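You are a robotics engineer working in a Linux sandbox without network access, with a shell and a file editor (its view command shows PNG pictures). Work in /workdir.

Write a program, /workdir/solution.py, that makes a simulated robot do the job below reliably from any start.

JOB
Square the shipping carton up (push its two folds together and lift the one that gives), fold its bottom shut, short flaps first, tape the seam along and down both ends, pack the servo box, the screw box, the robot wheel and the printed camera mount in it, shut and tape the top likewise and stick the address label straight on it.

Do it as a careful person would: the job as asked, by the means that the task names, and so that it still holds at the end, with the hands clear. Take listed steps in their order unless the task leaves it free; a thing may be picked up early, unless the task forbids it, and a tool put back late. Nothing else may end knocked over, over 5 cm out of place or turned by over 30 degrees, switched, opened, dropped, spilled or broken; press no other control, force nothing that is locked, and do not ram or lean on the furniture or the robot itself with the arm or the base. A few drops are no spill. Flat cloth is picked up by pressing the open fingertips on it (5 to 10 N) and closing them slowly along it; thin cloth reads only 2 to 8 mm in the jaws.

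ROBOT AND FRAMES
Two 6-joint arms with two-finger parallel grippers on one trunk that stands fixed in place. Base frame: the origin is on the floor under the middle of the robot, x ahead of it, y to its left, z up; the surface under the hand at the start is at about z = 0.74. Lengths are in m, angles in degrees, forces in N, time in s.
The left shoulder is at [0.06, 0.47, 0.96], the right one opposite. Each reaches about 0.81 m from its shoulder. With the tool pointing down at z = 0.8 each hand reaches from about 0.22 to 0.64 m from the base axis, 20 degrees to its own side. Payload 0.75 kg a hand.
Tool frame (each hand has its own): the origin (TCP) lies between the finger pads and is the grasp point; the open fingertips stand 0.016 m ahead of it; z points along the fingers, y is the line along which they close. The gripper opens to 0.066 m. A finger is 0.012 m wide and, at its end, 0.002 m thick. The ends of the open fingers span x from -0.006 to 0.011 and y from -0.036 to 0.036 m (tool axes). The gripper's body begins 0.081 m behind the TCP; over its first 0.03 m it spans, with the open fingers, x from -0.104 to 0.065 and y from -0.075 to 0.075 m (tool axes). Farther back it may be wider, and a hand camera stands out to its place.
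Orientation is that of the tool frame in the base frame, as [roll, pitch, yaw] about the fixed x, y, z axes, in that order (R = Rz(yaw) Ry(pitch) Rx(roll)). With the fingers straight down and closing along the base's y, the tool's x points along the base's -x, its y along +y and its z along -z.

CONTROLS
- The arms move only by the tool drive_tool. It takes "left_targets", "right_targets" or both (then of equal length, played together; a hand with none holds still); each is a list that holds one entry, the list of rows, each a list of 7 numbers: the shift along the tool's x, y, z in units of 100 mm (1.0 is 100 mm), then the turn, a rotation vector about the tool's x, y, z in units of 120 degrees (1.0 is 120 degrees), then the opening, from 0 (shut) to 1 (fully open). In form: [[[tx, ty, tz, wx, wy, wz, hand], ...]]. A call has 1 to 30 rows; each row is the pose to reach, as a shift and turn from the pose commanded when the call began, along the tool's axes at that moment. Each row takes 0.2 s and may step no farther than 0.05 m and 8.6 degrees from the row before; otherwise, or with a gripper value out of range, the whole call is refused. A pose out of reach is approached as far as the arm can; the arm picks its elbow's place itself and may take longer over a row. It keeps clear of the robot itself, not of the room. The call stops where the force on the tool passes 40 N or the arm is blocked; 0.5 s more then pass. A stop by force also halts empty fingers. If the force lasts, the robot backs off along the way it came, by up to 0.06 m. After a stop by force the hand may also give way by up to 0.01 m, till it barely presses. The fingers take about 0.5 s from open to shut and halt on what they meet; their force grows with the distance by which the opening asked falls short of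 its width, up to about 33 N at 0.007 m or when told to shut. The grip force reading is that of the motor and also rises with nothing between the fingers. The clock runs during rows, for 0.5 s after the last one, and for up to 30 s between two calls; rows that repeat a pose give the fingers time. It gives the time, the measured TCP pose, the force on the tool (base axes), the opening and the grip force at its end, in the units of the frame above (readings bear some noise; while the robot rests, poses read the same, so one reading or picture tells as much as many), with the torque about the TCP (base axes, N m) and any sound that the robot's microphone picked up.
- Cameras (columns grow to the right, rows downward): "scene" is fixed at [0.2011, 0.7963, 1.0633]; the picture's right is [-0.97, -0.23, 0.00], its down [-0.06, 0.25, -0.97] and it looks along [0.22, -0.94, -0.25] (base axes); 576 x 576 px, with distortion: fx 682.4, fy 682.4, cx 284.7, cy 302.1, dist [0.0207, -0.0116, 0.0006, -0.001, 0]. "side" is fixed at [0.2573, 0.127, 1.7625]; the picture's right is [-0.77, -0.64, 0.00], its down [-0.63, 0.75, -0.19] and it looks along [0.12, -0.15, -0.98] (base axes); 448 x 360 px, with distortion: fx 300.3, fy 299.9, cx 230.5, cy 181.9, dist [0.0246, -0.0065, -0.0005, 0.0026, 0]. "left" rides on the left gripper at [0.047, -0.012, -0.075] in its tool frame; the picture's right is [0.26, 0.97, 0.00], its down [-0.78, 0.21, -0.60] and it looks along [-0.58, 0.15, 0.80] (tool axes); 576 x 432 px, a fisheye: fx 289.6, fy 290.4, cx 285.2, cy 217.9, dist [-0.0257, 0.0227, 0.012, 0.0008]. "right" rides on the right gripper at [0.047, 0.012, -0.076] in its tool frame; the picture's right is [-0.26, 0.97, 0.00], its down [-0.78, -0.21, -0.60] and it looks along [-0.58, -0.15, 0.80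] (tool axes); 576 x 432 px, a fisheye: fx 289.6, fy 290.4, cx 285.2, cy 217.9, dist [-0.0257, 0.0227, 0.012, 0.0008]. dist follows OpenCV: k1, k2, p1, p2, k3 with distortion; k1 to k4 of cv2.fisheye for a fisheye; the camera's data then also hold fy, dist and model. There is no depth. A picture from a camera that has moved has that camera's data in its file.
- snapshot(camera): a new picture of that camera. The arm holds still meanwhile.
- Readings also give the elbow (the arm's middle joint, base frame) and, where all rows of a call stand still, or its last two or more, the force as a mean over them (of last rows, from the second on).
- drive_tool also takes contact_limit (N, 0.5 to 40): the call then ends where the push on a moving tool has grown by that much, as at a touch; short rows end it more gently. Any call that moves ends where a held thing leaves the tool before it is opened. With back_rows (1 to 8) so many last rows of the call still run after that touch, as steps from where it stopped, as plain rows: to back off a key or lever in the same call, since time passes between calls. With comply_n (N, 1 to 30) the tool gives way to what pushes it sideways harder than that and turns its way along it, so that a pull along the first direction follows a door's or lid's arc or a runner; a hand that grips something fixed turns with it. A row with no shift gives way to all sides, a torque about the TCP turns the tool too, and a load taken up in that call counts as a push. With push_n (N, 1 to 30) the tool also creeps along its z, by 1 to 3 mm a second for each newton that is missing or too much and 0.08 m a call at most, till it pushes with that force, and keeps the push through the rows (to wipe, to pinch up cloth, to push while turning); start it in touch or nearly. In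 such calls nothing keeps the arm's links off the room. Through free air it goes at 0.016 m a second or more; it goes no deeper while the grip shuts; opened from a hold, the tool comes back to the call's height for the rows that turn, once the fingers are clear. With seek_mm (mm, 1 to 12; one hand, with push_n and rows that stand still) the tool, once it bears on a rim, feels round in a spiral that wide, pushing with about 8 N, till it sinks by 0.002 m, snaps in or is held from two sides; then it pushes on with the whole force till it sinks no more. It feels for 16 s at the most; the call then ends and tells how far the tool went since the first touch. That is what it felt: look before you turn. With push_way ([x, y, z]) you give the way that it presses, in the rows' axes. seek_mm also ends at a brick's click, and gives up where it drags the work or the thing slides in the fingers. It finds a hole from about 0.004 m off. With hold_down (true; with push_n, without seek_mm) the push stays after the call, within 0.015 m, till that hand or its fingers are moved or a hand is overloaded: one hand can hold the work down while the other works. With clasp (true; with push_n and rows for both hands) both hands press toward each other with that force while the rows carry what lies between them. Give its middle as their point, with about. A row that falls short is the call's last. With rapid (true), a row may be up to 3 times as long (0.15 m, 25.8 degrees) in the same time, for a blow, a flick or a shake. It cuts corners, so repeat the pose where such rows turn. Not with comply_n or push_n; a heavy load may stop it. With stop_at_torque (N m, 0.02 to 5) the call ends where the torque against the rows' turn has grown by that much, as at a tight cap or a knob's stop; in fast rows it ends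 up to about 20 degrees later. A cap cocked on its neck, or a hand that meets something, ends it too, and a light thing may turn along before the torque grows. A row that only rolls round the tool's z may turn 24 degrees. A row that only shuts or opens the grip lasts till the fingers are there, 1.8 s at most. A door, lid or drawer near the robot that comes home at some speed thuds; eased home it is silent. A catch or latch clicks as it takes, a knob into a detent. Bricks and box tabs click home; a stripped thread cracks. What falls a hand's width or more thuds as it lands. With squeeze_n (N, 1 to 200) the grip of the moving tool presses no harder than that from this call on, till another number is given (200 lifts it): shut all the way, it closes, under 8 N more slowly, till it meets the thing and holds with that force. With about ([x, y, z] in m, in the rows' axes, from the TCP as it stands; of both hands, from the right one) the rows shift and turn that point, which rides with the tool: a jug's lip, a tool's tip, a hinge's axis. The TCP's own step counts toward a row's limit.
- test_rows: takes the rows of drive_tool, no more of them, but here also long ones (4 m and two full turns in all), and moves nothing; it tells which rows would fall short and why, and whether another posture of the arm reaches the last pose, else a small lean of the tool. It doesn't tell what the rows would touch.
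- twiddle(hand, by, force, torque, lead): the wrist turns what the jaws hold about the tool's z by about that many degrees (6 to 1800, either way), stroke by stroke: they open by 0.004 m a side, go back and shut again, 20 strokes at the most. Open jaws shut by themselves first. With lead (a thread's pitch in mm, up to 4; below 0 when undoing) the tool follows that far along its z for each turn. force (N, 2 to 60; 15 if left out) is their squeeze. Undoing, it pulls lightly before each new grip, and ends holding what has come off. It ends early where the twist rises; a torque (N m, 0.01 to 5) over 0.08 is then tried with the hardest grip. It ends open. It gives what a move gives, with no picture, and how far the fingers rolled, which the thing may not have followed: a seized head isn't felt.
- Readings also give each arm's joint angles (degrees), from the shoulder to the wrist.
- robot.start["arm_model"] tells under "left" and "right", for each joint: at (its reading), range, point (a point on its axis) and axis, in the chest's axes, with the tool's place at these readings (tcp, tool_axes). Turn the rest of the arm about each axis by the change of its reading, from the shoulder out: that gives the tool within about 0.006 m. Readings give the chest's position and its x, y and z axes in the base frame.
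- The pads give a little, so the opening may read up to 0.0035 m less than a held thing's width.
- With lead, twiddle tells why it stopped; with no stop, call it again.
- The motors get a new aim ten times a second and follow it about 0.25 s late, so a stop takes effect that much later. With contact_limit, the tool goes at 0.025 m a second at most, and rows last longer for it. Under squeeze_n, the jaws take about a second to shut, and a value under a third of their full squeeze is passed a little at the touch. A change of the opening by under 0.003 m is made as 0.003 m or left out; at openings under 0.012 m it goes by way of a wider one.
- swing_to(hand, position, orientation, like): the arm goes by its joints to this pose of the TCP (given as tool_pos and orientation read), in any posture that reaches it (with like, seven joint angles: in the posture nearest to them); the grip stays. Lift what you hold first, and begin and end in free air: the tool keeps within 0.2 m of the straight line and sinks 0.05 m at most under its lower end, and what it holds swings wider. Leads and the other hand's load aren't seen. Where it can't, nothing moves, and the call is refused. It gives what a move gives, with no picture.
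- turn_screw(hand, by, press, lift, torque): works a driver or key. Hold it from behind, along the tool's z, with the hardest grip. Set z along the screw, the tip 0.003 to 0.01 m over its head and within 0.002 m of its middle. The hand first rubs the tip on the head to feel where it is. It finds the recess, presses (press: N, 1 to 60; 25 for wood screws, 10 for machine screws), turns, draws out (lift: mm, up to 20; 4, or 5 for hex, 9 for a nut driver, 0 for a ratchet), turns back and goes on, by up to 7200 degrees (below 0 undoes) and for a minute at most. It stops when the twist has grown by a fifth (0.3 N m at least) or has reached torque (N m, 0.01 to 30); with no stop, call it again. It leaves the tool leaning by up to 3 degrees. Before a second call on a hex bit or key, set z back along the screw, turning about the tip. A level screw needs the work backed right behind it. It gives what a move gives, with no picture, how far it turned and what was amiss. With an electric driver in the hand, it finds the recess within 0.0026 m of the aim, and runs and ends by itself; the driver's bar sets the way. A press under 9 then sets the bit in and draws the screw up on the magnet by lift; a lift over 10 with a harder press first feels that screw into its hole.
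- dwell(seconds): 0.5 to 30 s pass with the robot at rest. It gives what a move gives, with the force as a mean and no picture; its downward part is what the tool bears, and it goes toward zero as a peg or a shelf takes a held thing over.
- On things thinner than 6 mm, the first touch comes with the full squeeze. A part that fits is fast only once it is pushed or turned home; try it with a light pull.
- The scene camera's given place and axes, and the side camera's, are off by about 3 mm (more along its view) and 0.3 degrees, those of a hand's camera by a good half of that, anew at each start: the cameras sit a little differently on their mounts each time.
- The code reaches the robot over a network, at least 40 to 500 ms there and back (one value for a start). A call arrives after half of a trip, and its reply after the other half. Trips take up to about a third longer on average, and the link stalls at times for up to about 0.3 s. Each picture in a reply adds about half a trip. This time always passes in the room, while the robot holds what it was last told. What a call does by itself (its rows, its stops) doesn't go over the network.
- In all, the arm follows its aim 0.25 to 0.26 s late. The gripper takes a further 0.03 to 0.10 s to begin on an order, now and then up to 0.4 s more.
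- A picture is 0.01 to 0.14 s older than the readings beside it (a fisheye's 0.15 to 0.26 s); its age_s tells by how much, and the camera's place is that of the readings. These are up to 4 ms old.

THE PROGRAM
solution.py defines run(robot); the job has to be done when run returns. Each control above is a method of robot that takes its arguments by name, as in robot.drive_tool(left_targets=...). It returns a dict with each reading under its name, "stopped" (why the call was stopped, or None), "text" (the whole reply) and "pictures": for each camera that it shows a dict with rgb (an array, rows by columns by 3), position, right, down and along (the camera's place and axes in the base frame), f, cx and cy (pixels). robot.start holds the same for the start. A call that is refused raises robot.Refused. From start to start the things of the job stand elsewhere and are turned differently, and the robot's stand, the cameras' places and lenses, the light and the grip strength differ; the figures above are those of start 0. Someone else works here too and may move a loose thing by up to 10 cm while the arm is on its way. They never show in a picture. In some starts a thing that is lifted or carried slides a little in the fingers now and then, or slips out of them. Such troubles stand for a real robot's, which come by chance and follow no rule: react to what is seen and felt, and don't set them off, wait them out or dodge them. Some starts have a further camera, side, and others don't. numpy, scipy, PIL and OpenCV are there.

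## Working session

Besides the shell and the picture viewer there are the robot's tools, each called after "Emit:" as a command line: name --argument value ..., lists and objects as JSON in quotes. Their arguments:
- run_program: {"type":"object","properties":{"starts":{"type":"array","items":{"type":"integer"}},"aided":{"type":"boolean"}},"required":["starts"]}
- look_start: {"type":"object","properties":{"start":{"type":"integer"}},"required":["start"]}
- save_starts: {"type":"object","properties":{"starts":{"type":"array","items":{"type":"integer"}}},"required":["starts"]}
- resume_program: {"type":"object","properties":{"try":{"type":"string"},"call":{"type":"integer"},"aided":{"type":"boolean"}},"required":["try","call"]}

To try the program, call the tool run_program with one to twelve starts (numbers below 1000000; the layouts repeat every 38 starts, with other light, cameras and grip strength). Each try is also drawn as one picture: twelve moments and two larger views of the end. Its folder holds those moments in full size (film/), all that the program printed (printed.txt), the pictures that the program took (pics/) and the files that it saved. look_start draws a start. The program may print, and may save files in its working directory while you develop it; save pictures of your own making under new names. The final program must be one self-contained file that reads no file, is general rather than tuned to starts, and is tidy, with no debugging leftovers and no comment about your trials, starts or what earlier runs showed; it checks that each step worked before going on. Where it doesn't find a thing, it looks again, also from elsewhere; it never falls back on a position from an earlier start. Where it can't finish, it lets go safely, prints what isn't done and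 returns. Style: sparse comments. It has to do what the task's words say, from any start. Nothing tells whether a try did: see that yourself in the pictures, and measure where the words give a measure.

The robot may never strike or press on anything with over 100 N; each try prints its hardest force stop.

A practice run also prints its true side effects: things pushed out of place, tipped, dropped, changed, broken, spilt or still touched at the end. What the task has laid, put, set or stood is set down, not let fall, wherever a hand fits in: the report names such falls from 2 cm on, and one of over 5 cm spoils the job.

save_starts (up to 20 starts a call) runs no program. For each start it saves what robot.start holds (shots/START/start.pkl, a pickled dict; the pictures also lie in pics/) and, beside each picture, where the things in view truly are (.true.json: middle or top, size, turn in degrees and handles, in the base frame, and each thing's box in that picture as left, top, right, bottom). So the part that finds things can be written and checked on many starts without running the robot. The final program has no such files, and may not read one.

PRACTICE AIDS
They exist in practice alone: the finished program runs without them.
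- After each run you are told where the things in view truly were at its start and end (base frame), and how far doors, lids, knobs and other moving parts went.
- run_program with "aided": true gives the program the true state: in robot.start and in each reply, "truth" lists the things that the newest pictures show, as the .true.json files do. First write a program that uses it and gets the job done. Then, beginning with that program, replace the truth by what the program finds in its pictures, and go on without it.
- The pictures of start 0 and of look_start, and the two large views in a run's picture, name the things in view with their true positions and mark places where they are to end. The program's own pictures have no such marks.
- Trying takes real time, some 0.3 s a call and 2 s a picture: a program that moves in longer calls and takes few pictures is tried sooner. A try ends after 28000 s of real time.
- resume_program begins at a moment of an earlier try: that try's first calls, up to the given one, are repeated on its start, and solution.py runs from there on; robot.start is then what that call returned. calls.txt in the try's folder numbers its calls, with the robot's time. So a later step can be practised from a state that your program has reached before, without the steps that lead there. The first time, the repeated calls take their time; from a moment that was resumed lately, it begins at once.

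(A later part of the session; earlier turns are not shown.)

Emit:
run_program --starts '[61,64,66,67,71,72,36,8,10,16,18,22]' --aided true

```text
start 61: the program ran to its end; ended at 1666 s after 1192 calls; force stops 0; side effects: none; picture: runs/084_start61/film.png
truly, at the start (base frame, m): shipping carton middle [0.414, -0.061, 0.742], turned -85.0 degrees; servo box middle [0.309, 0.119, 0.754], turned -74.0 degrees; shipping carton inside top [0.37, -0.065, 0.818], turned -85.0 degrees; screw box middle [0.318, 0.368, 0.756], turned 169.0 degrees; robot wheel middle [0.467, 0.16, 0.751], turned -154.0 degrees; printed camera mount middle [0.411, 0.317, 0.757], turned -152.0 degrees; address label middle [0.597, 0.198, 0.815], turned -120.0 degrees; shipping carton left bottom flap middle [0.327, -0.038, 0.748], turned to 0.0 degrees (shut 90.0, open 0.0); shipping carton front bottom flap middle [0.326, -0.069, 0.742], turned to 0.0 degrees (shut 90.0, open 0.0); shipping carton left wall middle [0.411, -0.031, 0.748], turned to 2.0 degrees (shut 90.0, open 0.0); shipping carton back bottom flap middle [0.339, -0.218, 0.751], turned to 0.0 degrees (shut 90.0, open 0.0); shipping carton back wall middle [0.428, -0.21, 0.751], turned to 178.0 degrees (shut 90.0, open 0.0); shipping carton left top flap middle [0.496, -0.023, 0.748], turned to 0.0 degrees (shut 90.0, open 0.0); shipping carton front top flap middle [0.503, -0.053, 0.742], turned to 0.0 degrees (shut 90.0, open 0.0); shipping carton back top flap middle [0.516, -0.202, 0.751], turned to 0.0 degrees (shut 90.0, open 0.0); label feeder middle [0.62, 0.185, 0.777], turned -120.0 degrees
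truly, at the end (base frame, m): shipping carton middle [0.43, -0.139, 0.792], turned -92.0 degrees; servo box middle [0.317, -0.153, 0.76], turned -89.0 degrees; shipping carton inside top [0.353, -0.136, 0.748], turned -92.0 degrees; screw box middle [0.389, -0.145, 0.761], turned -89.0 degrees; robot wheel middle [0.386, -0.087, 0.758], turned -6.0 degrees; printed camera mount middle [0.317, -0.094, 0.765], turned -1.0 degrees; address label middle [0.32, -0.136, 0.845], turned 179.0 degrees; shipping carton right top flap middle [0.349, -0.207, 0.839], turned to 89.8 degrees (shut 90.0, open 0.0); shipping carton right wall middle [0.349, -0.245, 0.792], turned to 88.0 degrees (shut 90.0, open 0.0); shipping carton back top flap middle [0.314, -0.14, 0.843], turned to 90.0 degrees (shut 90.0, open 0.0); shipping carton front top flap middle [0.392, -0.137, 0.843], turned to 90.1 degrees (shut 90.0, open 0.0); red tape gun middle [0.445, -0.41, 0.769], turned 20.0 degrees; shipping carton back wall middle [0.276, -0.138, 0.792], turned to 92.0 degrees (shut 90.0, open 0.0); shipping carton left top flap middle [0.357, -0.07, 0.839], turned to 89.8 degrees (shut 90.0, open 0.0); shipping carton back bottom flap middle [0.314, -0.14, 0.742], turned to 90.0 degrees (shut 90.0, open 0.0); shipping carton front bottom flap middle [0.392, -0.137, 0.742], turned to 90.0 degrees (shut 90.0, open 0.0)
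truly, parts that move: shipping carton left bottom flap turns from 90 (shut) to 0 (open) degrees: 0 at the start, 0 to 151.7 on the way, 89.7 at the end; shipping carton front bottom flap turns from 90 (shut) to 0 (open) degrees: 0 at the start, 0 to 90.3 on the way, 90 at the end; shipping carton left wall turns from 90 (shut) to 0 (open) degrees: 2 at the start, 2 to 135 on the way, 88 at the end; shipping carton back bottom flap turns from 90 (shut) to 0 (open) degrees: 0 at the start, -8 to 90.3 on the way, 90 at the end; shipping carton back wall turns from 90 (shut) to 0 (open) degrees: 178 at the start, 45 to 178 on the way, 92 at the end; shipping carton left top flap turns from 90 (shut) to 0 (open) degrees: 0 at the start, -0.1 to 148.6 on the way, 89.8 at the end; shipping carton front top flap turns from 90 (shut) to 0 (open) degrees: 0 at the start, -69.7 to 90.3 on the way, 90.1 at the end; shipping carton back top flap turns from 90 (shut) to 0 (open) degrees: 0 at the start, -66.6 to 90.3 on the way, 90 at the end

start 64: the program ran to its end; ended at 639 s after 386 calls; force stops 0; side effects: none; picture: runs/084_start64/film.png
truly, at the start (base frame, m): shipping carton middle [0.515, -0.125, 0.742], turned -90.0 degrees; servo box middle [0.53, 0.048, 0.754], turned -53.0 degrees; shipping carton inside top [0.47, -0.125, 0.818], turned -90.0 degrees; screw box middle [0.545, 0.247, 0.756], turned -133.0 degrees; robot wheel middle [0.414, 0.253, 0.751], turned 141.0 degrees; printed camera mount middle [0.452, 0.038, 0.757], turned 105.0 degrees; address label middle [0.64, 0.1, 0.815], turned -90.0 degrees; shipping carton front bottom flap middle [0.426, -0.125, 0.742], turned to 0.0 degrees (shut 90.0, open 0.0); shipping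 carton left bottom flap middle [0.43, -0.095, 0.748], turned to 0.0 degrees (shut 90.0, open 0.0); shipping carton back bottom flap middle [0.426, -0.275, 0.751], turned to 0.0 degrees (shut 90.0, open 0.0); shipping carton right bottom flap middle [0.43, -0.305, 0.744], turned to -0.0 degrees (shut 90.0, open 0.0); shipping carton left wall middle [0.515, -0.095, 0.748], turned to 2.0 degrees (shut 90.0, open 0.0); shipping carton back wall middle [0.515, -0.275, 0.751], turned to 178.0 degrees (shut 90.0, open 0.0); shipping carton left top flap middle [0.6, -0.095, 0.748], turned to 0.0 degrees (shut 90.0, open 0.0); shipping carton front top flap middle [0.604, -0.125, 0.742], turned to 0.0 degrees (shut 90.0, open 0.0); shipping carton back top flap middle [0.604, -0.275, 0.751], turned to 0.0 degrees (shut 90.0, open 0.0)
truly, at the end (base frame, m): shipping carton middle [0.487, -0.055, 0.866], turned -178.0 degrees; servo box middle [0.493, 0.097, 0.754], turned 30.0 degrees; shipping carton inside top [0.49, -0.132, 0.911], turned -178.0 degrees; screw box middle [0.545, 0.247, 0.756], turned -133.0 degrees; robot wheel middle [0.414, 0.253, 0.751], turned 141.0 degrees; printed camera mount middle [0.495, 0.179, 0.757], turned -180.0 degrees; address label middle [0.64, 0.1, 0.815], turned -90.0 degrees; shipping carton front bottom flap middle [0.488, -0.069, 0.953], turned to 20.4 degrees (shut 90.0, open 0.0); shipping carton back bottom flap middle [0.486, -0.194, 0.952], turned to 23.0 degrees (shut 90.0, open 0.0); shipping carton right bottom flap middle [0.418, -0.136, 0.913], turned to 90.0 degrees (shut 90.0, open 0.0); shipping carton right wall middle [0.38, -0.136, 0.866], turned to 87.4 degrees (shut 90.0, open 0.0); shipping carton left bottom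 flap middle [0.556, -0.128, 0.909], turned to 96.4 degrees (shut 90.0, open 0.0); shipping carton back wall middle [0.487, -0.209, 0.866], turned to 92.6 degrees (shut 90.0, open 0.0); shipping carton right top flap middle [0.38, -0.136, 0.782], turned to -0.0 degrees (shut 90.0, open 0.0); shipping carton front top flap middle [0.487, -0.058, 0.778], turned to 3.8 degrees (shut 90.0, open 0.0); shipping carton left wall middle [0.594, -0.128, 0.866], turned to 87.4 degrees (shut 90.0, open 0.0)
truly, parts that move: shipping carton front bottom flap turns from 90 (shut) to 0 (open) degrees: 0 at the start, 0 to 44.6 on the way, 20.4 at the end; shipping carton left bottom flap turns from 90 (shut) to 0 (open) degrees: 0 at the start, -1.6 to 159.4 on the way, 96.4 at the end; shipping carton back bottom flap turns from 90 (shut) to 0 (open) degrees: 0 at the start, -8.8 to 43.8 on the way, 23 at the end; shipping carton right bottom flap turns from 90 (shut) to 0 (open) degrees: -0 at the start, -0 to 161.1 on the way, 90 at the end; shipping carton left wall turns from 90 (shut) to 0 (open) degrees: 2 at the start, 2 to 135 on the way, 87.4 at the end; shipping carton back wall turns from 90 (shut) to 0 (open) degrees: 178 at the start, 45 to 178 on the way, 92.6 at the end; shipping carton left top flap turns from 90 (shut) to 0 (open) degrees: 0 at the start, -0.8 to 0 on the way, -0.7 at the end; shipping carton front top flap turns from 90 (shut) to 0 (open) degrees: 0 at the start, -9.3 to 13.6 on the way, 3.8 at the end
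FAILED Failed('the carton is not to be seen')

start 66: the program ran to its end; ended at 2059 s after 1093 calls; force stops 0; side effects: none; picture: runs/084_start66/film.png
truly, at the start (base frame, m): shipping carton middle [0.493, -0.222, 0.742], turned -81.0 degrees; servo box middle [0.353, 0.21, 0.754], turned 108.0 degrees; shipping carton inside top [0.449, -0.229, 0.818], turned -81.0 degrees; screw box middle [0.467, 0.227, 0.756], turned -164.0 degrees; robot wheel middle [0.512, -0.061, 0.751], turned -104.0 degrees; printed camera mount middle [0.406, -0.011, 0.757], turned -66.0 degrees; address label middle [0.558, 0.072, 0.815], turned -63.0 degrees; shipping carton front bottom flap middle [0.405, -0.236, 0.742], turned to 0.0 degrees (shut 90.0, open 0.0); shipping carton left bottom flap middle [0.404, -0.206, 0.748], turned to 0.0 degrees (shut 90.0, open 0.0); shipping carton back bottom flap middle [0.43, -0.384, 0.751], turned to 0.0 degrees (shut 90.0, open 0.0); shipping carton right bottom flap middle [0.438, -0.413, 0.744], turned to -0.0 degrees (shut 90.0, open 0.0); shipping carton left wall middle [0.488, -0.192, 0.748], turned to 2.0 degrees (shut 90.0, open 0.0); shipping carton back wall middle [0.517, -0.37, 0.751], turned to 178.0 degrees (shut 90.0, open 0.0); label feeder middle [0.581, 0.084, 0.777], turned -63.0 degrees; shipping carton right wall middle [0.522, -0.399, 0.744], turned to 2.0 degrees (shut 90.0, open 0.0); shipping carton left top flap middle [0.572, -0.178, 0.748], turned to 0.0 degrees (shut 90.0, open 0.0)
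truly, at the end (base frame, m): shipping carton middle [0.456, -0.155, 0.792], turned -100.0 degrees; servo box middle [0.342, -0.156, 0.761], turned 78.0 degrees; shipping carton inside top [0.381, -0.142, 0.748], turned -100.0 degrees; screw box middle [0.416, -0.159, 0.762], turned -102.0 degrees; robot wheel middle [0.419, -0.102, 0.758], turned -54.0 degrees; address label middle [0.35, -0.133, 0.845], turned 170.0 degrees; shipping carton right top flap middle [0.371, -0.206, 0.839], turned to 90.0 degrees (shut 90.0, open 0.0); shipping carton right wall middle [0.362, -0.244, 0.792], turned to 92.2 degrees (shut 90.0, open 0.0); shipping carton back top flap middle [0.344, -0.129, 0.843], turned to 90.3 degrees (shut 90.0, open 0.0); shipping carton front top flap middle [0.419, -0.148, 0.843], turned to 90.3 degrees (shut 90.0, open 0.0); shipping carton back wall middle [0.306, -0.122, 0.792], turned to 87.8 degrees (shut 90.0, open 0.0); shipping carton left top flap middle [0.392, -0.071, 0.839], turned to 90.0 degrees (shut 90.0, open 0.0); shipping carton back bottom flap middle [0.344, -0.129, 0.742], turned to 90.0 degrees (shut 90.0, open 0.0); shipping carton front bottom flap middle [0.419, -0.148, 0.742], turned to 90.0 degrees (shut 90.0, open 0.0); red tape gun middle [0.518, -0.54, 0.769], turned -5.0 degrees; shipping carton left wall middle [0.4, -0.033, 0.792], turned to 92.2 degrees (shut 90.0, open 0.0)
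truly, parts that move: shipping carton front bottom flap turns from 90 (shut) to 0 (open) degrees: 0 at the start, -0.3 to 90.3 on the way, 90 at the end; shipping carton left bottom flap turns from 90 (shut) to 0 (open) degrees: 0 at the start, 0 to 158.2 on the way, 89.7 at the end; shipping carton back bottom flap turns from 90 (shut) to 0 (open) degrees: 0 at the start, -9.8 to 90.3 on the way, 90 at the end; shipping carton right bottom flap turns from 90 (shut) to 0 (open) degrees: -0 at the start, -1.5 to 153.5 on the way, 89.7 at the end; shipping carton left wall turns from 90 (shut) to 0 (open) degrees: 2 at the start, 2 to 135 on the way, 92.2 at the end; shipping carton back wall turns from 90 (shut) to 0 (open) degrees: 178 at the start, 45 to 178 on the way, 87.8 at the end; shipping carton right wall turns from 90 (shut) to 0 (open) degrees: 2 at the start, 2 to 135 on the way, 92.2 at the end; shipping carton left top flap turns from 90 (shut) to 0 (open) degrees: 0 at the start, 0 to 170 on the way, 90 at the end

start 67: the program ran to its end; ended at 1917 s after 1129 calls; force stops 1, the hardest at 40 N; side effects: none; picture: runs/084_start67/film.png
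truly, at the start (base frame, m): servo box middle [0.338, 0.002, 0.754], turned -65.0 degrees; shipping carton inside top [0.48, -0.126, 0.818], turned -95.0 degrees; screw box middle [0.338, 0.174, 0.756], turned -71.0 degrees; robot wheel middle [0.467, 0.048, 0.751], turned -75.0 degrees; printed camera mount middle [0.531, 0.23, 0.757], turned 23.0 degrees; address label middle [0.591, 0.093, 0.815], turned -108.0 degrees; shipping carton left bottom flap middle [0.443, -0.092, 0.748], turned to 0.0 degrees (shut 90.0, open 0.0); shipping carton front bottom flap middle [0.436, -0.122, 0.742], turned to 0.0 degrees (shut 90.0, open 0.0); shipping carton back bottom flap middle [0.423, -0.271, 0.751], turned to 0.0 degrees (shut 90.0, open 0.0); shipping carton left wall middle [0.528, -0.1, 0.748], turned to 2.0 degrees (shut 90.0, open 0.0); shipping carton right bottom flap middle [0.424, -0.301, 0.744], turned to -0.0 degrees (shut 90.0, open 0.0); label feeder middle [0.616, 0.085, 0.777], turned -108.0 degrees; shipping carton back wall middle [0.511, -0.279, 0.751], turned to 178.0 degrees (shut 90.0, open 0.0); shipping carton right wall middle [0.508, -0.31, 0.744], turned to 2.0 degrees (shut 90.0, open 0.0); shipping carton left top flap middle [0.612, -0.108, 0.748], turned to 0.0 degrees (shut 90.0, open 0.0); shipping carton front top flap middle [0.613, -0.138, 0.742], turned to 0.0 degrees (shut 90.0, open 0.0)
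truly, at the end (base frame, m): shipping carton middle [0.453, -0.157, 0.792], turned -100.0 degrees; servo box middle [0.328, -0.183, 0.761], turned -91.0 degrees; shipping carton inside top [0.377, -0.144, 0.748], turned -100.0 degrees; screw box middle [0.375, -0.148, 0.761], turned -95.0 degrees; robot wheel middle [0.409, -0.097, 0.758], turned 35.0 degrees; printed camera mount middle [0.344, -0.095, 0.765], turned 173.0 degrees; address label middle [0.346, -0.141, 0.845], turned 170.0 degrees; shipping carton right top flap middle [0.367, -0.209, 0.839], turned to 90.0 degrees (shut 90.0, open 0.0); shipping carton right wall middle [0.359, -0.247, 0.792], turned to 91.9 degrees (shut 90.0, open 0.0); shipping carton back top flap middle [0.34, -0.132, 0.843], turned to 90.2 degrees (shut 90.0, open 0.0); shipping carton front top flap middle [0.415, -0.15, 0.843], turned to 90.3 degrees (shut 90.0, open 0.0); shipping carton back wall middle [0.302, -0.126, 0.792], turned to 88.1 degrees (shut 90.0, open 0.0); shipping carton left top flap middle [0.388, -0.073, 0.839], turned to 90.0 degrees (shut 90.0, open 0.0); shipping carton back bottom flap middle [0.34, -0.132, 0.742], turned to 90.0 degrees (shut 90.0, open 0.0); shipping carton front bottom flap middle [0.415, -0.15, 0.742], turned to 90.0 degrees (shut 90.0, open 0.0); red tape gun middle [0.514, -0.534, 0.769], turned 4.0 degrees
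truly, parts that move: shipping carton left bottom flap turns from 90 (shut) to 0 (open) degrees: 0 at the start, 0 to 156.1 on the way, 89.7 at the end; shipping carton front bottom flap turns from 90 (shut) to 0 (open) degrees: 0 at the start, -1.5 to 90.3 on the way, 90 at the end; shipping carton back bottom flap turns from 90 (shut) to 0 (open) degrees: 0 at the start, -6.8 to 90.3 on the way, 90 at the end; shipping carton left wall turns from 90 (shut) to 0 (open) degrees: 2 at the start, 2 to 135 on the way, 91.9 at the end; shipping carton right bottom flap turns from 90 (shut) to 0 (open) degrees: -0 at the start, -0 to 162.7 on the way, 89.7 at the end; shipping carton back wall turns from 90 (shut) to 0 (open) degrees: 178 at the start, 45 to 178 on the way, 88.1 at the end; shipping carton right wall turns from 90 (shut) to 0 (open) degrees: 2 at the start, 2 to 135 on the way, 91.9 at the end; shipping carton left top flap turns from 90 (shut) to 0 (open) degrees: 0 at the start, 0 to 148.4 on the way, 90 at the end

start 71: the program ran to its end; ended at 1617 s after 1081 calls; force stops 0; side effects: none; picture: runs/084_start71/film.png
truly, at the start (base frame, m): shipping carton middle [0.407, -0.17, 0.742], turned -105.0 degrees; servo box middle [0.3, 0.008, 0.754], turned 66.0 degrees; shipping carton inside top [0.364, -0.158, 0.818], turned -105.0 degrees; screw box middle [0.273, 0.104, 0.756], turned -92.0 degrees; robot wheel middle [0.432, 0.025, 0.751], turned -73.0 degrees; printed camera mount middle [0.339, 0.2, 0.757], turned 101.0 degrees; address label middle [0.561, 0.156, 0.815], turned -129.0 degrees; shipping carton back wall middle [0.368, -0.315, 0.751], turned to 178.0 degrees (shut 90.0, open 0.0); shipping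 carton back top flap middle [0.454, -0.337, 0.751], turned to 0.0 degrees (shut 90.0, open 0.0); shipping carton left wall middle [0.415, -0.141, 0.748], turned to 2.0 degrees (shut 90.0, open 0.0); shipping carton front top flap middle [0.493, -0.193, 0.742], turned to 0.0 degrees (shut 90.0, open 0.0); shipping carton left top flap middle [0.497, -0.162, 0.748], turned to 0.0 degrees (shut 90.0, open 0.0); shipping carton back bottom flap middle [0.282, -0.292, 0.751], turned to 0.0 degrees (shut 90.0, open 0.0); shipping carton front bottom flap middle [0.321, -0.147, 0.742], turned to 0.0 degrees (shut 90.0, open 0.0); shipping carton left bottom flap middle [0.332, -0.119, 0.748], turned to 0.0 degrees (shut 90.0, open 0.0); label feeder middle [0.582, 0.14, 0.777], turned -129.0 degrees
truly, at the end (base frame, m): shipping carton middle [0.425, -0.146, 0.792], turned -97.0 degrees; servo box middle [0.316, -0.148, 0.76], turned 83.0 degrees; shipping carton inside top [0.349, -0.137, 0.748], turned -97.0 degrees; screw box middle [0.383, -0.169, 0.763], turned -96.0 degrees; robot wheel middle [0.387, -0.098, 0.758], turned 55.0 degrees; printed camera mount middle [0.316, -0.096, 0.765], turned -6.0 degrees; address label middle [0.316, -0.138, 0.845], turned 173.0 degrees; shipping carton right top flap middle [0.338, -0.207, 0.839], turned to 90.0 degrees (shut 90.0, open 0.0); shipping carton right wall middle [0.335, -0.245, 0.792], turned to 87.7 degrees (shut 90.0, open 0.0); shipping carton back top flap middle [0.31, -0.138, 0.843], turned to 90.2 degrees (shut 90.0, open 0.0); shipping carton front top flap middle [0.387, -0.141, 0.843], turned to 90.3 degrees (shut 90.0, open 0.0); shipping carton back wall middle [0.272, -0.133, 0.792], turned to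 92.3 degrees (shut 90.0, open 0.0); shipping carton left top flap middle [0.358, -0.071, 0.839], turned to 90.0 degrees (shut 90.0, open 0.0); shipping carton back bottom flap middle [0.31, -0.138, 0.742], turned to 90.0 degrees (shut 90.0, open 0.0); shipping carton front bottom flap middle [0.387, -0.141, 0.742], turned to 90.0 degrees (shut 90.0, open 0.0); red tape gun middle [0.519, -0.524, 0.769], turned 4.0 degrees
truly, parts that move: shipping carton back wall turns from 90 (shut) to 0 (open) degrees: 178 at the start, 45 to 178 on the way, 92.3 at the end; shipping carton back top flap turns from 90 (shut) to 0 (open) degrees: 0 at the start, -56.4 to 90.3 on the way, 90.2 at the end; shipping carton left wall turns from 90 (shut) to 0 (open) degrees: 2 at the start, 2 to 135 on the way, 87.7 at the end; shipping carton front top flap turns from 90 (shut) to 0 (open) degrees: 0 at the start, -60.6 to 90.3 on the way, 90.3 at the end; shipping carton left top flap turns from 90 (shut) to 0 (open) degrees: 0 at the start, 0 to 152.3 on the way, 90 at the end; shipping carton back bottom flap turns from 90 (shut) to 0 (open) degrees: 0 at the start, -8.5 to 90.3 on the way, 90 at the end; shipping carton front bottom flap turns from 90 (shut) to 0 (open) degrees: 0 at the start, 0 to 90.3 on the way, 90 at the end; shipping carton left bottom flap turns from 90 (shut) to 0 (open) degrees: 0 at the start, 0 to 154.4 on the way, 89.7 at the end

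start 72: the program ran to its end; ended at 1486 s after 1028 calls; force stops 0; side effects: none; picture: runs/084_start72/film.png
truly, at the start (base frame, m): shipping carton middle [0.453, -0.079, 0.742], turned -82.0 degrees; servo box middle [0.524, 0.274, 0.754], turned 38.0 degrees; shipping carton inside top [0.409, -0.085, 0.818], turned -82.0 degrees; screw box middle [0.322, 0.117, 0.756], turned 132.0 degrees; robot wheel middle [0.449, 0.119, 0.751], turned 175.0 degrees; printed camera mount middle [0.414, 0.196, 0.757], turned 147.0 degrees; address label middle [0.548, 0.142, 0.815], turned -110.0 degrees; label feeder middle [0.573, 0.133, 0.777], turned -110.0 degrees; shipping carton left bottom flap middle [0.365, -0.061, 0.748], turned to 0.0 degrees (shut 90.0, open 0.0); shipping carton front bottom flap middle [0.365, -0.092, 0.742], turned to 0.0 degrees (shut 90.0, open 0.0); shipping carton left wall middle [0.449, -0.049, 0.748], turned to 2.0 degrees (shut 90.0, open 0.0); shipping carton back bottom flap middle [0.386, -0.24, 0.751], turned to 0.0 degrees (shut 90.0, open 0.0); shipping carton back wall middle [0.474, -0.228, 0.751], turned to 178.0 degrees (shut 90.0, open 0.0); shipping carton left top flap middle [0.533, -0.038, 0.748], turned to 0.0 degrees (shut 90.0, open 0.0); shipping carton front top flap middle [0.541, -0.067, 0.742], turned to 0.0 degrees (shut 90.0, open 0.0)
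truly, at the end (base frame, m): shipping carton middle [0.451, -0.143, 0.792], turned -98.0 degrees; servo box middle [0.335, -0.17, 0.761], turned 83.0 degrees; screw box middle [0.408, -0.152, 0.762], turned 86.0 degrees; robot wheel middle [0.413, -0.092, 0.758], turned 109.0 degrees; printed camera mount middle [0.34, -0.109, 0.763], turned 174.0 degrees; address label middle [0.342, -0.13, 0.845], turned 172.0 degrees; shipping carton right top flap middle [0.364, -0.203, 0.839], turned to 89.9 degrees (shut 90.0, open 0.0); shipping carton right wall middle [0.359, -0.24, 0.792], turned to 88.5 degrees (shut 90.0, open 0.0); shipping carton back top flap middle [0.336, -0.131, 0.843], turned to 90.2 degrees (shut 90.0, open 0.0); shipping carton front top flap middle [0.413, -0.138, 0.843], turned to 90.2 degrees (shut 90.0, open 0.0); shipping carton back wall middle [0.298, -0.126, 0.792], turned to 91.5 degrees (shut 90.0, open 0.0); red tape gun middle [0.507, -0.427, 0.769], turned -4.0 degrees; shipping carton left top flap middle [0.385, -0.067, 0.838], turned to 91.7 degrees (shut 90.0, open 0.0); shipping carton back bottom flap middle [0.336, -0.131, 0.742], turned to 90.0 degrees (shut 90.0, open 0.0); shipping carton front bottom flap middle [0.413, -0.138, 0.742], turned to 90.0 degrees (shut 90.0, open 0.0); shipping carton left wall middle [0.389, -0.029, 0.792], turned to 88.5 degrees (shut 90.0, open 0.0)
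truly, parts that move: shipping carton left bottom flap turns from 90 (shut) to 0 (open) degrees: 0 at the start, 0 to 155.3 on the way, 89.7 at the end; shipping carton front bottom flap turns from 90 (shut) to 0 (open) degrees: 0 at the start, 0 to 90.3 on the way, 90 at the end; shipping carton left wall turns from 90 (shut) to 0 (open) degrees: 2 at the start, 2 to 135 on the way, 88.5 at the end; shipping carton back bottom flap turns from 90 (shut) to 0 (open) degrees: 0 at the start, -10.2 to 90.3 on the way, 90 at the end; shipping carton back wall turns from 90 (shut) to 0 (open) degrees: 178 at the start, 45 to 178 on the way, 91.5 at the end; shipping carton left top flap turns from 90 (shut) to 0 (open) degrees: 0 at the start, 0 to 156.3 on the way, 91.7 at the end; shipping carton front top flap turns from 90 (shut) to 0 (open) degrees: 0 at the start, -55.6 to 90.3 on the way, 90.2 at the end; shipping carton back top flap turns from 90 (shut) to 0 (open) degrees: 0 at the start, -53 to 90.3 on the way, 90.2 at the end

start 36: the program ran to its end; ended at 2012 s after 1244 calls; force stops 0; side effects: none; picture: runs/084_start36/film.png
truly, at the start (base frame, m): shipping carton middle [0.415, -0.225, 0.742], turned -90.0 degrees; servo box middle [0.431, 0.161, 0.754], turned 158.0 degrees; shipping carton inside top [0.37, -0.225, 0.818], turned -90.0 degrees; screw box middle [0.288, 0.16, 0.756], turned -179.0 degrees; robot wheel middle [0.585, -0.142, 0.751], turned -29.0 degrees; printed camera mount middle [0.387, -0.048, 0.757], turned -104.0 degrees; address label middle [0.54, 0.0, 0.815], turned -90.0 degrees; shipping carton back wall middle [0.415, -0.375, 0.751], turned to 178.0 degrees (shut 90.0, open 0.0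); shipping carton back bottom flap middle [0.326, -0.375, 0.751], turned to 0.0 degrees (shut 90.0, open 0.0); shipping carton right bottom flap middle [0.33, -0.405, 0.744], turned to -0.0 degrees (shut 90.0, open 0.0); shipping carton back top flap middle [0.504, -0.375, 0.751], turned to 0.0 degrees (shut 90.0, open 0.0); shipping carton front bottom flap middle [0.326, -0.225, 0.742], turned to 0.0 degrees (shut 90.0, open 0.0); shipping carton left wall middle [0.415, -0.195, 0.748], turned to 2.0 degrees (shut 90.0, open 0.0); shipping carton left bottom flap middle [0.33, -0.195, 0.748], turned to 0.0 degrees (shut 90.0, open 0.0); shipping carton front top flap middle [0.504, -0.225, 0.742], turned to 0.0 degrees (shut 90.0, open 0.0); shipping carton left top flap middle [0.5, -0.195, 0.748], turned to 0.0 degrees (shut 90.0, open 0.0)
truly, at the end (base frame, m): shipping carton middle [0.433, -0.144, 0.792], turned -94.0 degrees; servo box middle [0.311, -0.156, 0.76], turned 81.0 degrees; shipping carton inside top [0.356, -0.139, 0.748], turned -94.0 degrees; screw box middle [0.389, -0.156, 0.762], turned -96.0 degrees; robot wheel middle [0.388, -0.099, 0.758], turned -159.0 degrees; printed camera mount middle [0.316, -0.094, 0.765], turned -12.0 degrees; address label middle [0.327, -0.134, 0.845], turned 176.0 degrees; shipping carton right top flap middle [0.353, -0.205, 0.836], turned to 94.5 degrees (shut 90.0, open 0.0); shipping carton right wall middle [0.349, -0.243, 0.792], turned to 92.2 degrees (shut 90.0, open 0.0); shipping carton back top flap middle [0.318, -0.131, 0.843], turned to 90.2 degrees (shut 90.0, open 0.0); shipping carton front top flap middle [0.395, -0.142, 0.843], turned to 90.1 degrees (shut 90.0, open 0.0); shipping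 carton back wall middle [0.28, -0.129, 0.792], turned to 87.8 degrees (shut 90.0, open 0.0); shipping carton left top flap middle [0.359, -0.068, 0.839], turned to 89.9 degrees (shut 90.0, open 0.0); shipping carton back bottom flap middle [0.318, -0.131, 0.742], turned to 90.0 degrees (shut 90.0, open 0.0); shipping carton front bottom flap middle [0.395, -0.142, 0.742], turned to 90.0 degrees (shut 90.0, open 0.0); red tape gun middle [0.469, -0.6, 0.769], turned 11.0 degrees
truly, parts that move: shipping carton back wall turns from 90 (shut) to 0 (open) degrees: 178 at the start, 45 to 178 on the way, 87.8 at the end; shipping carton back bottom flap turns from 90 (shut) to 0 (open) degrees: 0 at the start, -10 to 90.3 on the way, 90 at the end; shipping carton right bottom flap turns from 90 (shut) to 0 (open) degrees: -0 at the start, -0.1 to 155.1 on the way, 89.7 at the end; shipping carton back top flap turns from 90 (shut) to 0 (open) degrees: 0 at the start, -69.7 to 90.3 on the way, 90.2 at the end; shipping carton front bottom flap turns from 90 (shut) to 0 (open) degrees: 0 at the start, 0 to 90.3 on the way, 90 at the end; shipping carton left wall turns from 90 (shut) to 0 (open) degrees: 2 at the start, 2 to 135 on the way, 92.2 at the end; shipping carton left bottom flap turns from 90 (shut) to 0 (open) degrees: 0 at the start, -0.6 to 153.3 on the way, 89.7 at the end; shipping carton front top flap turns from 90 (shut) to 0 (open) degrees: 0 at the start, -69.5 to 90.4 on the way, 90.1 at the end

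start 8: the program ran to its end; ended at 1594 s after 1132 calls; force stops 0; side effects: order label is still touched; picture: runs/084_start8/film.png
truly, at the start (base frame, m): shipping carton middle [0.522, -0.251, 0.742], turned -123.0 degrees; servo box middle [0.332, -0.117, 0.754], turned -140.0 degrees; shipping carton inside top [0.484, -0.227, 0.818], turned -123.0 degrees; screw box middle [0.42, 0.072, 0.756], turned -179.0 degrees; robot wheel middle [0.438, -0.035, 0.751], turned -170.0 degrees; printed camera mount middle [0.47, 0.164, 0.757], turned -177.0 degrees; address label middle [0.593, 0.025, 0.815], turned -85.0 degrees; shipping carton back wall middle [0.441, -0.377, 0.751], turned to 178.0 degrees (shut 90.0, open 0.0); shipping carton back bottom flap middle [0.366, -0.329, 0.751], turned to 0.0 degrees (shut 90.0, open 0.0); shipping carton right bottom flap middle [0.353, -0.357, 0.744], turned to -0.0 degrees (shut 90.0, open 0.0); shipping carton back top flap middle [0.516, -0.425, 0.751], turned to 0.0 degrees (shut 90.0, open 0.0); shipping carton front bottom flap middle [0.447, -0.203, 0.742], turned to 0.0 degrees (shut 90.0, open 0.0); shipping carton left wall middle [0.538, -0.225, 0.748], turned to 2.0 degrees (shut 90.0, open 0.0); shipping carton left bottom flap middle [0.467, -0.18, 0.748], turned to 0.0 degrees (shut 90.0, open 0.0); shipping carton front top flap middle [0.597, -0.299, 0.742], turned to 0.0 degrees (shut 90.0, open 0.0); shipping carton left top flap middle [0.61, -0.271, 0.748], turned to 0.0 degrees (shut 90.0, open 0.0)
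truly, at the end (base frame, m): shipping carton middle [0.454, -0.153, 0.792], turned -97.0 degrees; servo box middle [0.339, -0.159, 0.76], turned -101.0 degrees; shipping carton inside top [0.377, -0.143, 0.748], turned -97.0 degrees; screw box middle [0.408, -0.167, 0.762], turned -98.0 degrees; robot wheel middle [0.419, -0.1, 0.758], turned -137.0 degrees; printed camera mount middle [0.348, -0.097, 0.765], turned -10.0 degrees; address label middle [0.539, 0.021, 0.949], turned -83.0 degrees; shipping carton right top flap middle [0.37, -0.209, 0.839], turned to 90.0 degrees (shut 90.0, open 0.0); shipping carton left top flap middle [0.385, -0.072, 0.837], turned to 93.1 degrees (shut 90.0, open 0.0); shipping carton back top flap middle [0.34, -0.134, 0.843], turned to 90.3 degrees (shut 90.0, open 0.0); shipping carton front top flap middle [0.416, -0.148, 0.843], turned to 90.3 degrees (shut 90.0, open 0.0); shipping carton left wall middle [0.391, -0.035, 0.792], turned to 91.8 degrees (shut 90.0, open 0.0); shipping carton right wall middle [0.364, -0.247, 0.792], turned to 91.8 degrees (shut 90.0, open 0.0); label feeder middle [0.619, 0.027, 0.777], turned -85.0 degrees; shipping carton back wall middle [0.302, -0.129, 0.792], turned to 88.2 degrees (shut 90.0, open 0.0); shipping carton left bottom flap middle [0.385, -0.072, 0.745], turned to 89.7 degrees (shut 90.0, open 0.0)
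truly, parts that move: shipping carton back wall turns from 90 (shut) to 0 (open) degrees: 178 at the start, 45 to 178 on the way, 88.2 at the end; shipping carton back bottom flap turns from 90 (shut) to 0 (open) degrees: 0 at the start, -7.4 to 90.4 on the way, 90 at the end; shipping carton right bottom flap turns from 90 (shut) to 0 (open) degrees: -0 at the start, -0.1 to 158.2 on the way, 89.7 at the end; shipping carton back top flap turns from 90 (shut) to 0 (open) degrees: 0 at the start, -49.3 to 90.4 on the way, 90.3 at the end; shipping carton front bottom flap turns from 90 (shut) to 0 (open) degrees: 0 at the start, 0 to 90.4 on the way, 90 at the end; shipping carton left wall turns from 90 (shut) to 0 (open) degrees: 2 at the start, 2 to 135 on the way, 91.8 at the end; shipping carton left bottom flap turns from 90 (shut) to 0 (open) degrees: 0 at the start, 0 to 158.9 on the way, 89.7 at the end; shipping carton front top flap turns from 90 (shut) to 0 (open) degrees: 0 at the start, -56.9 to 90.3 on the way, 90.3 at the end
FAILED Failed('the left hand cannot reach [0.5  0.02 0.99]')

start 10: the program ran to its end; ended at 946 s after 631 calls; force stops 1, the hardest at 40 N; side effects: none; picture: runs/084_start10/film.png
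truly, at the start (base frame, m): shipping carton middle [0.415, -0.225, 0.742], turned -90.0 degrees; servo box middle [0.32, 0.165, 0.754], turned 62.0 degrees; shipping carton inside top [0.37, -0.225, 0.818], turned -90.0 degrees; screw box middle [0.422, 0.062, 0.756], turned -65.0 degrees; robot wheel middle [0.295, 0.071, 0.751], turned -43.0 degrees; printed camera mount middle [0.495, 0.114, 0.757], turned -165.0 degrees; address label middle [0.54, 0.0, 0.815], turned -90.0 degrees; shipping carton left wall middle [0.415, -0.195, 0.748], turned to 2.0 degrees (shut 90.0, open 0.0); shipping carton left bottom flap middle [0.33, -0.195, 0.748], turned to 0.0 degrees (shut 90.0, open 0.0); shipping carton front bottom flap middle [0.326, -0.225, 0.742], turned to 0.0 degrees (shut 90.0, open 0.0); shipping carton back wall middle [0.415, -0.375, 0.751], turned to 178.0 degrees (shut 90.0, open 0.0); shipping carton back bottom flap middle [0.326, -0.375, 0.751], turned to 0.0 degrees (shut 90.0, open 0.0); shipping carton left top flap middle [0.5, -0.195, 0.748], turned to 0.0 degrees (shut 90.0, open 0.0); shipping carton front top flap middle [0.504, -0.225, 0.742], turned to 0.0 degrees (shut 90.0, open 0.0); shipping carton right wall middle [0.415, -0.405, 0.744], turned to 2.0 degrees (shut 90.0, open 0.0); shipping carton back top flap middle [0.504, -0.375, 0.751], turned to 0.0 degrees (shut 90.0, open 0.0)
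truly, at the end (base frame, m): shipping carton middle [0.475, -0.119, 0.802], turned 101.0 degrees; servo box middle [0.32, 0.165, 0.754], turned 62.0 degrees; shipping carton inside top [0.471, -0.12, 0.891], turned 101.0 degrees; screw box middle [0.422, 0.062, 0.756], turned -65.0 degrees; robot wheel middle [0.416, 0.157, 0.751], turned -42.0 degrees; printed camera mount middle [0.495, 0.114, 0.757], turned -165.0 degrees; address label middle [0.54, 0.0, 0.815], turned -90.0 degrees; shipping carton back wall middle [0.395, -0.141, 0.931], turned to 87.6 degrees (shut 90.0, open 0.0); shipping carton back top flap middle [0.322, -0.156, 0.883], turned to 0.4 degrees (shut 90.0, open 0.0); shipping carton right wall middle [0.414, -0.025, 0.867], turned to 92.4 degrees (shut 90.0, open 0.0); shipping carton back bottom flap middle [0.457, -0.129, 0.926], turned to 90.3 degrees (shut 90.0, open 0.0); shipping carton right top flap middle [0.344, -0.038, 0.821], turned to -1.0 degrees (shut 90.0, open 0.0); shipping carton left wall middle [0.456, -0.235, 0.867], turned to 92.4 degrees (shut 90.0, open 0.0); shipping carton left bottom flap middle [0.484, -0.19, 0.891], turned to 94.4 degrees (shut 90.0, open 0.0); shipping carton left top flap middle [0.385, -0.248, 0.821], turned to 1.8 degrees (shut 90.0, open 0.0); shipping carton front bottom flap middle [0.497, -0.114, 0.861], turned to 90.0 degrees (shut 90.0, open 0.0)
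truly, parts that move: shipping carton left wall turns from 90 (shut) to 0 (open) degrees: 2 at the start, 2 to 135 on the way, 92.4 at the end; shipping carton left bottom flap turns from 90 (shut) to 0 (open) degrees: 0 at the start, 0 to 161.1 on the way, 94.4 at the end; shipping carton front bottom flap turns from 90 (shut) to 0 (open) degrees: 0 at the start, -1.5 to 90.4 on the way, 90 at the end; shipping carton back wall turns from 90 (shut) to 0 (open) degrees: 178 at the start, 45 to 178 on the way, 87.6 at the end; shipping carton back bottom flap turns from 90 (shut) to 0 (open) degrees: 0 at the start, -7.1 to 90.4 on the way, 90.3 at the end; shipping carton left top flap turns from 90 (shut) to 0 (open) degrees: 0 at the start, 0 to 1.8 on the way, 1.8 at the end; shipping carton front top flap turns from 90 (shut) to 0 (open) degrees: 0 at the start, -0.1 to 18.7 on the way, 7.7 at the end; shipping carton right wall turns from 90 (shut) to 0 (open) degrees: 2 at the start, 2 to 135 on the way, 92.4 at the end
FAILED Failed('the carton is not to be seen')

start 16: the program ran to its end; ended at 1593 s after 1078 calls; force stops 0; side effects: none; picture: runs/084_start16/film.png
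truly, at the start (base frame, m): shipping carton middle [0.388, -0.167, 0.742], turned -108.0 degrees; servo box middle [0.355, 0.042, 0.754], turned -29.0 degrees; shipping carton inside top [0.345, -0.153, 0.818], turned -108.0 degrees; screw box middle [0.282, 0.281, 0.756], turned -75.0 degrees; robot wheel middle [0.524, -0.031, 0.751], turned 78.0 degrees; printed camera mount middle [0.391, 0.209, 0.757], turned -172.0 degrees; address label middle [0.564, 0.115, 0.815], turned -79.0 degrees; shipping carton front top flap middle [0.472, -0.194, 0.742], turned to 0.0 degrees (shut 90.0, open 0.0); shipping carton left top flap middle [0.478, -0.164, 0.748], turned to 0.0 degrees (shut 90.0, open 0.0); shipping carton left wall middle [0.397, -0.138, 0.748], turned to 2.0 degrees (shut 90.0, open 0.0); shipping carton back top flap middle [0.427, -0.337, 0.751], turned to 0.0 degrees (shut 90.0, open 0.0); shipping carton back wall middle [0.342, -0.31, 0.751], turned to 178.0 degrees (shut 90.0, open 0.0); shipping carton left bottom flap middle [0.316, -0.112, 0.748], turned to 0.0 degrees (shut 90.0, open 0.0); shipping carton front bottom flap middle [0.303, -0.14, 0.742], turned to 0.0 degrees (shut 90.0, open 0.0); shipping carton back bottom flap middle [0.257, -0.283, 0.751], turned to 0.0 degrees (shut 90.0, open 0.0); label feeder middle [0.589, 0.12, 0.777], turned -79.0 degrees
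truly, at the end (base frame, m): shipping carton middle [0.431, -0.148, 0.792], turned -96.0 degrees; servo box middle [0.313, -0.177, 0.761], turned -94.0 degrees; shipping carton inside top [0.354, -0.141, 0.748], turned -96.0 degrees; screw box middle [0.39, -0.162, 0.762], turned -93.0 degrees; robot wheel middle [0.387, -0.099, 0.758], turned 147.0 degrees; printed camera mount middle [0.317, -0.103, 0.765], turned -5.0 degrees; address label middle [0.322, -0.14, 0.846], turned 173.0 degrees; shipping carton right top flap middle [0.347, -0.211, 0.839], turned to 89.9 degrees (shut 90.0, open 0.0); shipping carton right wall middle [0.344, -0.249, 0.792], turned to 88.5 degrees (shut 90.0, open 0.0); shipping carton back top flap middle [0.315, -0.141, 0.843], turned to 90.2 degrees (shut 90.0, open 0.0); shipping carton front top flap middle [0.393, -0.145, 0.843], turned to 90.2 degrees (shut 90.0, open 0.0); shipping carton back wall middle [0.277, -0.137, 0.792], turned to 91.5 degrees (shut 90.0, open 0.0); shipping carton left top flap middle [0.362, -0.074, 0.837], turned to 92.9 degrees (shut 90.0, open 0.0); shipping carton back bottom flap middle [0.315, -0.141, 0.742], turned to 90.0 degrees (shut 90.0, open 0.0); shipping carton front bottom flap middle [0.393, -0.145, 0.742], turned to 90.0 degrees (shut 90.0, open 0.0); shipping carton left wall middle [0.364, -0.036, 0.792], turned to 88.5 degrees (shut 90.0, open 0.0)
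truly, parts that move: shipping carton front top flap turns from 90 (shut) to 0 (open) degrees: 0 at the start, -67.3 to 90.3 on the way, 90.2 at the end; shipping carton left top flap turns from 90 (shut) to 0 (open) degrees: 0 at the start, 0 to 158 on the way, 92.9 at the end; shipping carton left wall turns from 90 (shut) to 0 (open) degrees: 2 at the start, 2 to 135 on the way, 88.5 at the end; shipping carton back top flap turns from 90 (shut) to 0 (open) degrees: 0 at the start, -69.7 to 90.3 on the way, 90.2 at the end; shipping carton back wall turns from 90 (shut) to 0 (open) degrees: 178 at the start, 45 to 178 on the way, 91.5 at the end; shipping carton left bottom flap turns from 90 (shut) to 0 (open) degrees: 0 at the start, 0 to 155 on the way, 89.7 at the end; shipping carton front bottom flap turns from 90 (shut) to 0 (open) degrees: 0 at the start, 0 to 90.3 on the way, 90 at the end; shipping carton back bottom flap turns from 90 (shut) to 0 (open) degrees: 0 at the start, -9.9 to 90.3 on the way, 90 at the end

start 18: the program ran to its end; ended at 1613 s after 1060 calls; force stops 1, the hardest at 45 N; side effects: none; picture: runs/084_start18/film.png
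truly, at the start (base frame, m): shipping carton middle [0.443, -0.197, 0.742], turned -106.0 degrees; servo box middle [0.29, -0.017, 0.754], turned -115.0 degrees; shipping carton inside top [0.4, -0.185, 0.818], turned -106.0 degrees; screw box middle [0.319, 0.239, 0.756], turned -59.0 degrees; robot wheel middle [0.446, 0.188, 0.751], turned 167.0 degrees; printed camera mount middle [0.279, 0.163, 0.757], turned -17.0 degrees; address label middle [0.445, 0.043, 0.815], turned -94.0 degrees; label feeder middle [0.471, 0.041, 0.777], turned -94.0 degrees; shipping carton left bottom flap middle [0.369, -0.145, 0.748], turned to 0.0 degrees (shut 90.0, open 0.0); shipping carton front bottom flap middle [0.357, -0.173, 0.742], turned to 0.0 degrees (shut 90.0, open 0.0); shipping carton left wall middle [0.451, -0.168, 0.748], turned to 2.0 degrees (shut 90.0, open 0.0); shipping carton back bottom flap middle [0.317, -0.317, 0.751], turned to 0.0 degrees (shut 90.0, open 0.0); shipping carton right bottom flap middle [0.312, -0.347, 0.744], turned to -0.0 degrees (shut 90.0, open 0.0); shipping carton back wall middle [0.402, -0.341, 0.751], turned to 178.0 degrees (shut 90.0, open 0.0); shipping carton left top flap middle [0.532, -0.191, 0.748], turned to 0.0 degrees (shut 90.0, open 0.0); shipping carton front top flap middle [0.528, -0.221, 0.742], turned to 0.0 degrees (shut 90.0, open 0.0)
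truly, at the end (base frame, m): shipping carton middle [0.421, -0.158, 0.792], turned -99.0 degrees; servo box middle [0.301, -0.186, 0.761], turned -100.0 degrees; screw box middle [0.373, -0.177, 0.763], turned -99.0 degrees; robot wheel middle [0.384, -0.109, 0.758], turned -69.0 degrees; printed camera mount middle [0.314, -0.096, 0.765], turned -8.0 degrees; address label middle [0.316, -0.14, 0.845], turned 172.0 degrees; shipping carton right top flap middle [0.336, -0.211, 0.839], turned to 90.0 degrees (shut 90.0, open 0.0); shipping carton right wall middle [0.329, -0.249, 0.792], turned to 92.3 degrees (shut 90.0, open 0.0); shipping carton front top flap middle [0.383, -0.152, 0.843], turned to 90.3 degrees (shut 90.0, open 0.0); shipping carton back top flap middle [0.308, -0.134, 0.843], turned to 90.3 degrees (shut 90.0, open 0.0); shipping carton back wall middle [0.27, -0.128, 0.792], turned to 87.7 degrees (shut 90.0, open 0.0); shipping carton left top flap middle [0.355, -0.075, 0.839], turned to 90.0 degrees (shut 90.0, open 0.0); red tape gun middle [0.389, -0.576, 0.769], turned 23.0 degrees; shipping carton front bottom flap middle [0.383, -0.152, 0.742], turned to 90.0 degrees (shut 90.0, open 0.0); shipping carton back bottom flap middle [0.308, -0.134, 0.742], turned to 90.0 degrees (shut 90.0, open 0.0); carton of orange filament middle [0.61, 0.524, 0.845], turned -85.0 degrees
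truly, parts that move: shipping carton left bottom flap turns from 90 (shut) to 0 (open) degrees: 0 at the start, -0.5 to 159.8 on the way, 89.7 at the end; shipping carton front bottom flap turns from 90 (shut) to 0 (open) degrees: 0 at the start, 0 to 90.4 on the way, 90 at the end; shipping carton left wall turns from 90 (shut) to 0 (open) degrees: 2 at the start, 2 to 135 on the way, 92.3 at the end; shipping carton back bottom flap turns from 90 (shut) to 0 (open) degrees: 0 at the start, -11.6 to 90.3 on the way, 90 at the end; shipping carton right bottom flap turns from 90 (shut) to 0 (open) degrees: -0 at the start, -0 to 154.4 on the way, 89.7 at the end; shipping carton back wall turns from 90 (shut) to 0 (open) degrees: 178 at the start, 45 to 178 on the way, 87.7 at the end; shipping carton left top flap turns from 90 (shut) to 0 (open) degrees: 0 at the start, 0 to 150.5 on the way, 90 at the end; shipping carton front top flap turns from 90 (shut) to 0 (open) degrees: 0 at the start, -57.2 to 90.3 on the way, 90.3 at the end

start 22: the program ran to its end; ended at 1870 s after 1332 calls; force stops 0; side effects: none; picture: runs/084_start22/film.png
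truly, at the start (base frame, m): shipping carton middle [0.465, -0.175, 0.742], turned -90.0 degrees; servo box middle [0.326, -0.018, 0.754], turned -132.0 degrees; shipping carton inside top [0.42, -0.175, 0.818], turned -90.0 degrees; screw box middle [0.32, 0.12, 0.756], turned 117.0 degrees; robot wheel middle [0.448, 0.2, 0.751], turned 171.0 degrees; printed camera mount middle [0.507, 0.007, 0.757], turned -125.0 degrees; address label middle [0.59, 0.05, 0.815], turned -90.0 degrees; shipping carton front bottom flap middle [0.376, -0.175, 0.742], turned to 0.0 degrees (shut 90.0, open 0.0); shipping carton left bottom flap middle [0.38, -0.145, 0.748], turned to 0.0 degrees (shut 90.0, open 0.0); shipping carton back bottom flap middle [0.376, -0.325, 0.751], turned to 0.0 degrees (shut 90.0, open 0.0); shipping carton left wall middle [0.465, -0.145, 0.748], turned to 2.0 degrees (shut 90.0, open 0.0); shipping carton back wall middle [0.465, -0.325, 0.751], turned to 178.0 degrees (shut 90.0, open 0.0); shipping carton left top flap middle [0.55, -0.145, 0.748], turned to 0.0 degrees (shut 90.0, open 0.0); shipping carton front top flap middle [0.554, -0.175, 0.742], turned to 0.0 degrees (shut 90.0, open 0.0); shipping carton back top flap middle [0.554, -0.325, 0.751], turned to 0.0 degrees (shut 90.0, open 0.0); label feeder middle [0.616, 0.05, 0.777], turned -90.0 degrees
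truly, at the end (base frame, m): shipping carton middle [0.451, -0.144, 0.792], turned -94.0 degrees; servo box middle [0.338, -0.156, 0.76], turned -93.0 degrees; shipping carton inside top [0.374, -0.139, 0.748], turned -94.0 degrees; screw box middle [0.408, -0.156, 0.762], turned -90.0 degrees; robot wheel middle [0.411, -0.095, 0.758], turned -154.0 degrees; printed camera mount middle [0.34, -0.102, 0.765], turned -5.0 degrees; address label middle [0.341, -0.143, 0.845], turned 176.0 degrees; shipping carton right top flap middle [0.368, -0.211, 0.839], turned to 90.1 degrees (shut 90.0, open 0.0); shipping carton right wall middle [0.367, -0.249, 0.792], turned to 87.4 degrees (shut 90.0, open 0.0); shipping carton back top flap middle [0.335, -0.143, 0.843], turned to 90.3 degrees (shut 90.0, open 0.0); shipping carton front top flap middle [0.413, -0.142, 0.843], turned to 90.3 degrees (shut 90.0, open 0.0); shipping carton back wall middle [0.297, -0.14, 0.792], turned to 92.6 degrees (shut 90.0, open 0.0); shipping carton left top flap middle [0.38, -0.074, 0.839], turned to 90.0 degrees (shut 90.0, open 0.0); shipping carton back bottom flap middle [0.335, -0.143, 0.742], turned to 90.0 degrees (shut 90.0, open 0.0); shipping carton front bottom flap middle [0.413, -0.142, 0.742], turned to 90.0 degrees (shut 90.0, open 0.0); red tape gun middle [0.526, -0.543, 0.769], turned 12.0 degrees
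truly, parts that move: shipping carton front bottom flap turns from 90 (shut) to 0 (open) degrees: 0 at the start, 0 to 90.4 on the way, 90 at the end; shipping carton left bottom flap turns from 90 (shut) to 0 (open) degrees: 0 at the start, -8.5 to 157.5 on the way, 89.7 at the end; shipping carton back bottom flap turns from 90 (shut) to 0 (open) degrees: 0 at the start, -7.6 to 90.3 on the way, 90 at the end; shipping carton left wall turns from 90 (shut) to 0 (open) degrees: 2 at the start, 2 to 135 on the way, 87.4 at the end; shipping carton back wall turns from 90 (shut) to 0 (open) degrees: 178 at the start, 45 to 178 on the way, 92.6 at the end; shipping carton left top flap turns from 90 (shut) to 0 (open) degrees: 0 at the start, -1.5 to 153.6 on the way, 90 at the end; shipping carton front top flap turns from 90 (shut) to 0 (open) degrees: 0 at the start, -54 to 90.3 on the way, 90.3 at the end; shipping carton back top flap turns from 90 (shut) to 0 (open) degrees: 0 at the start, -50.5 to 90.3 on the way, 90.3 at the end
```

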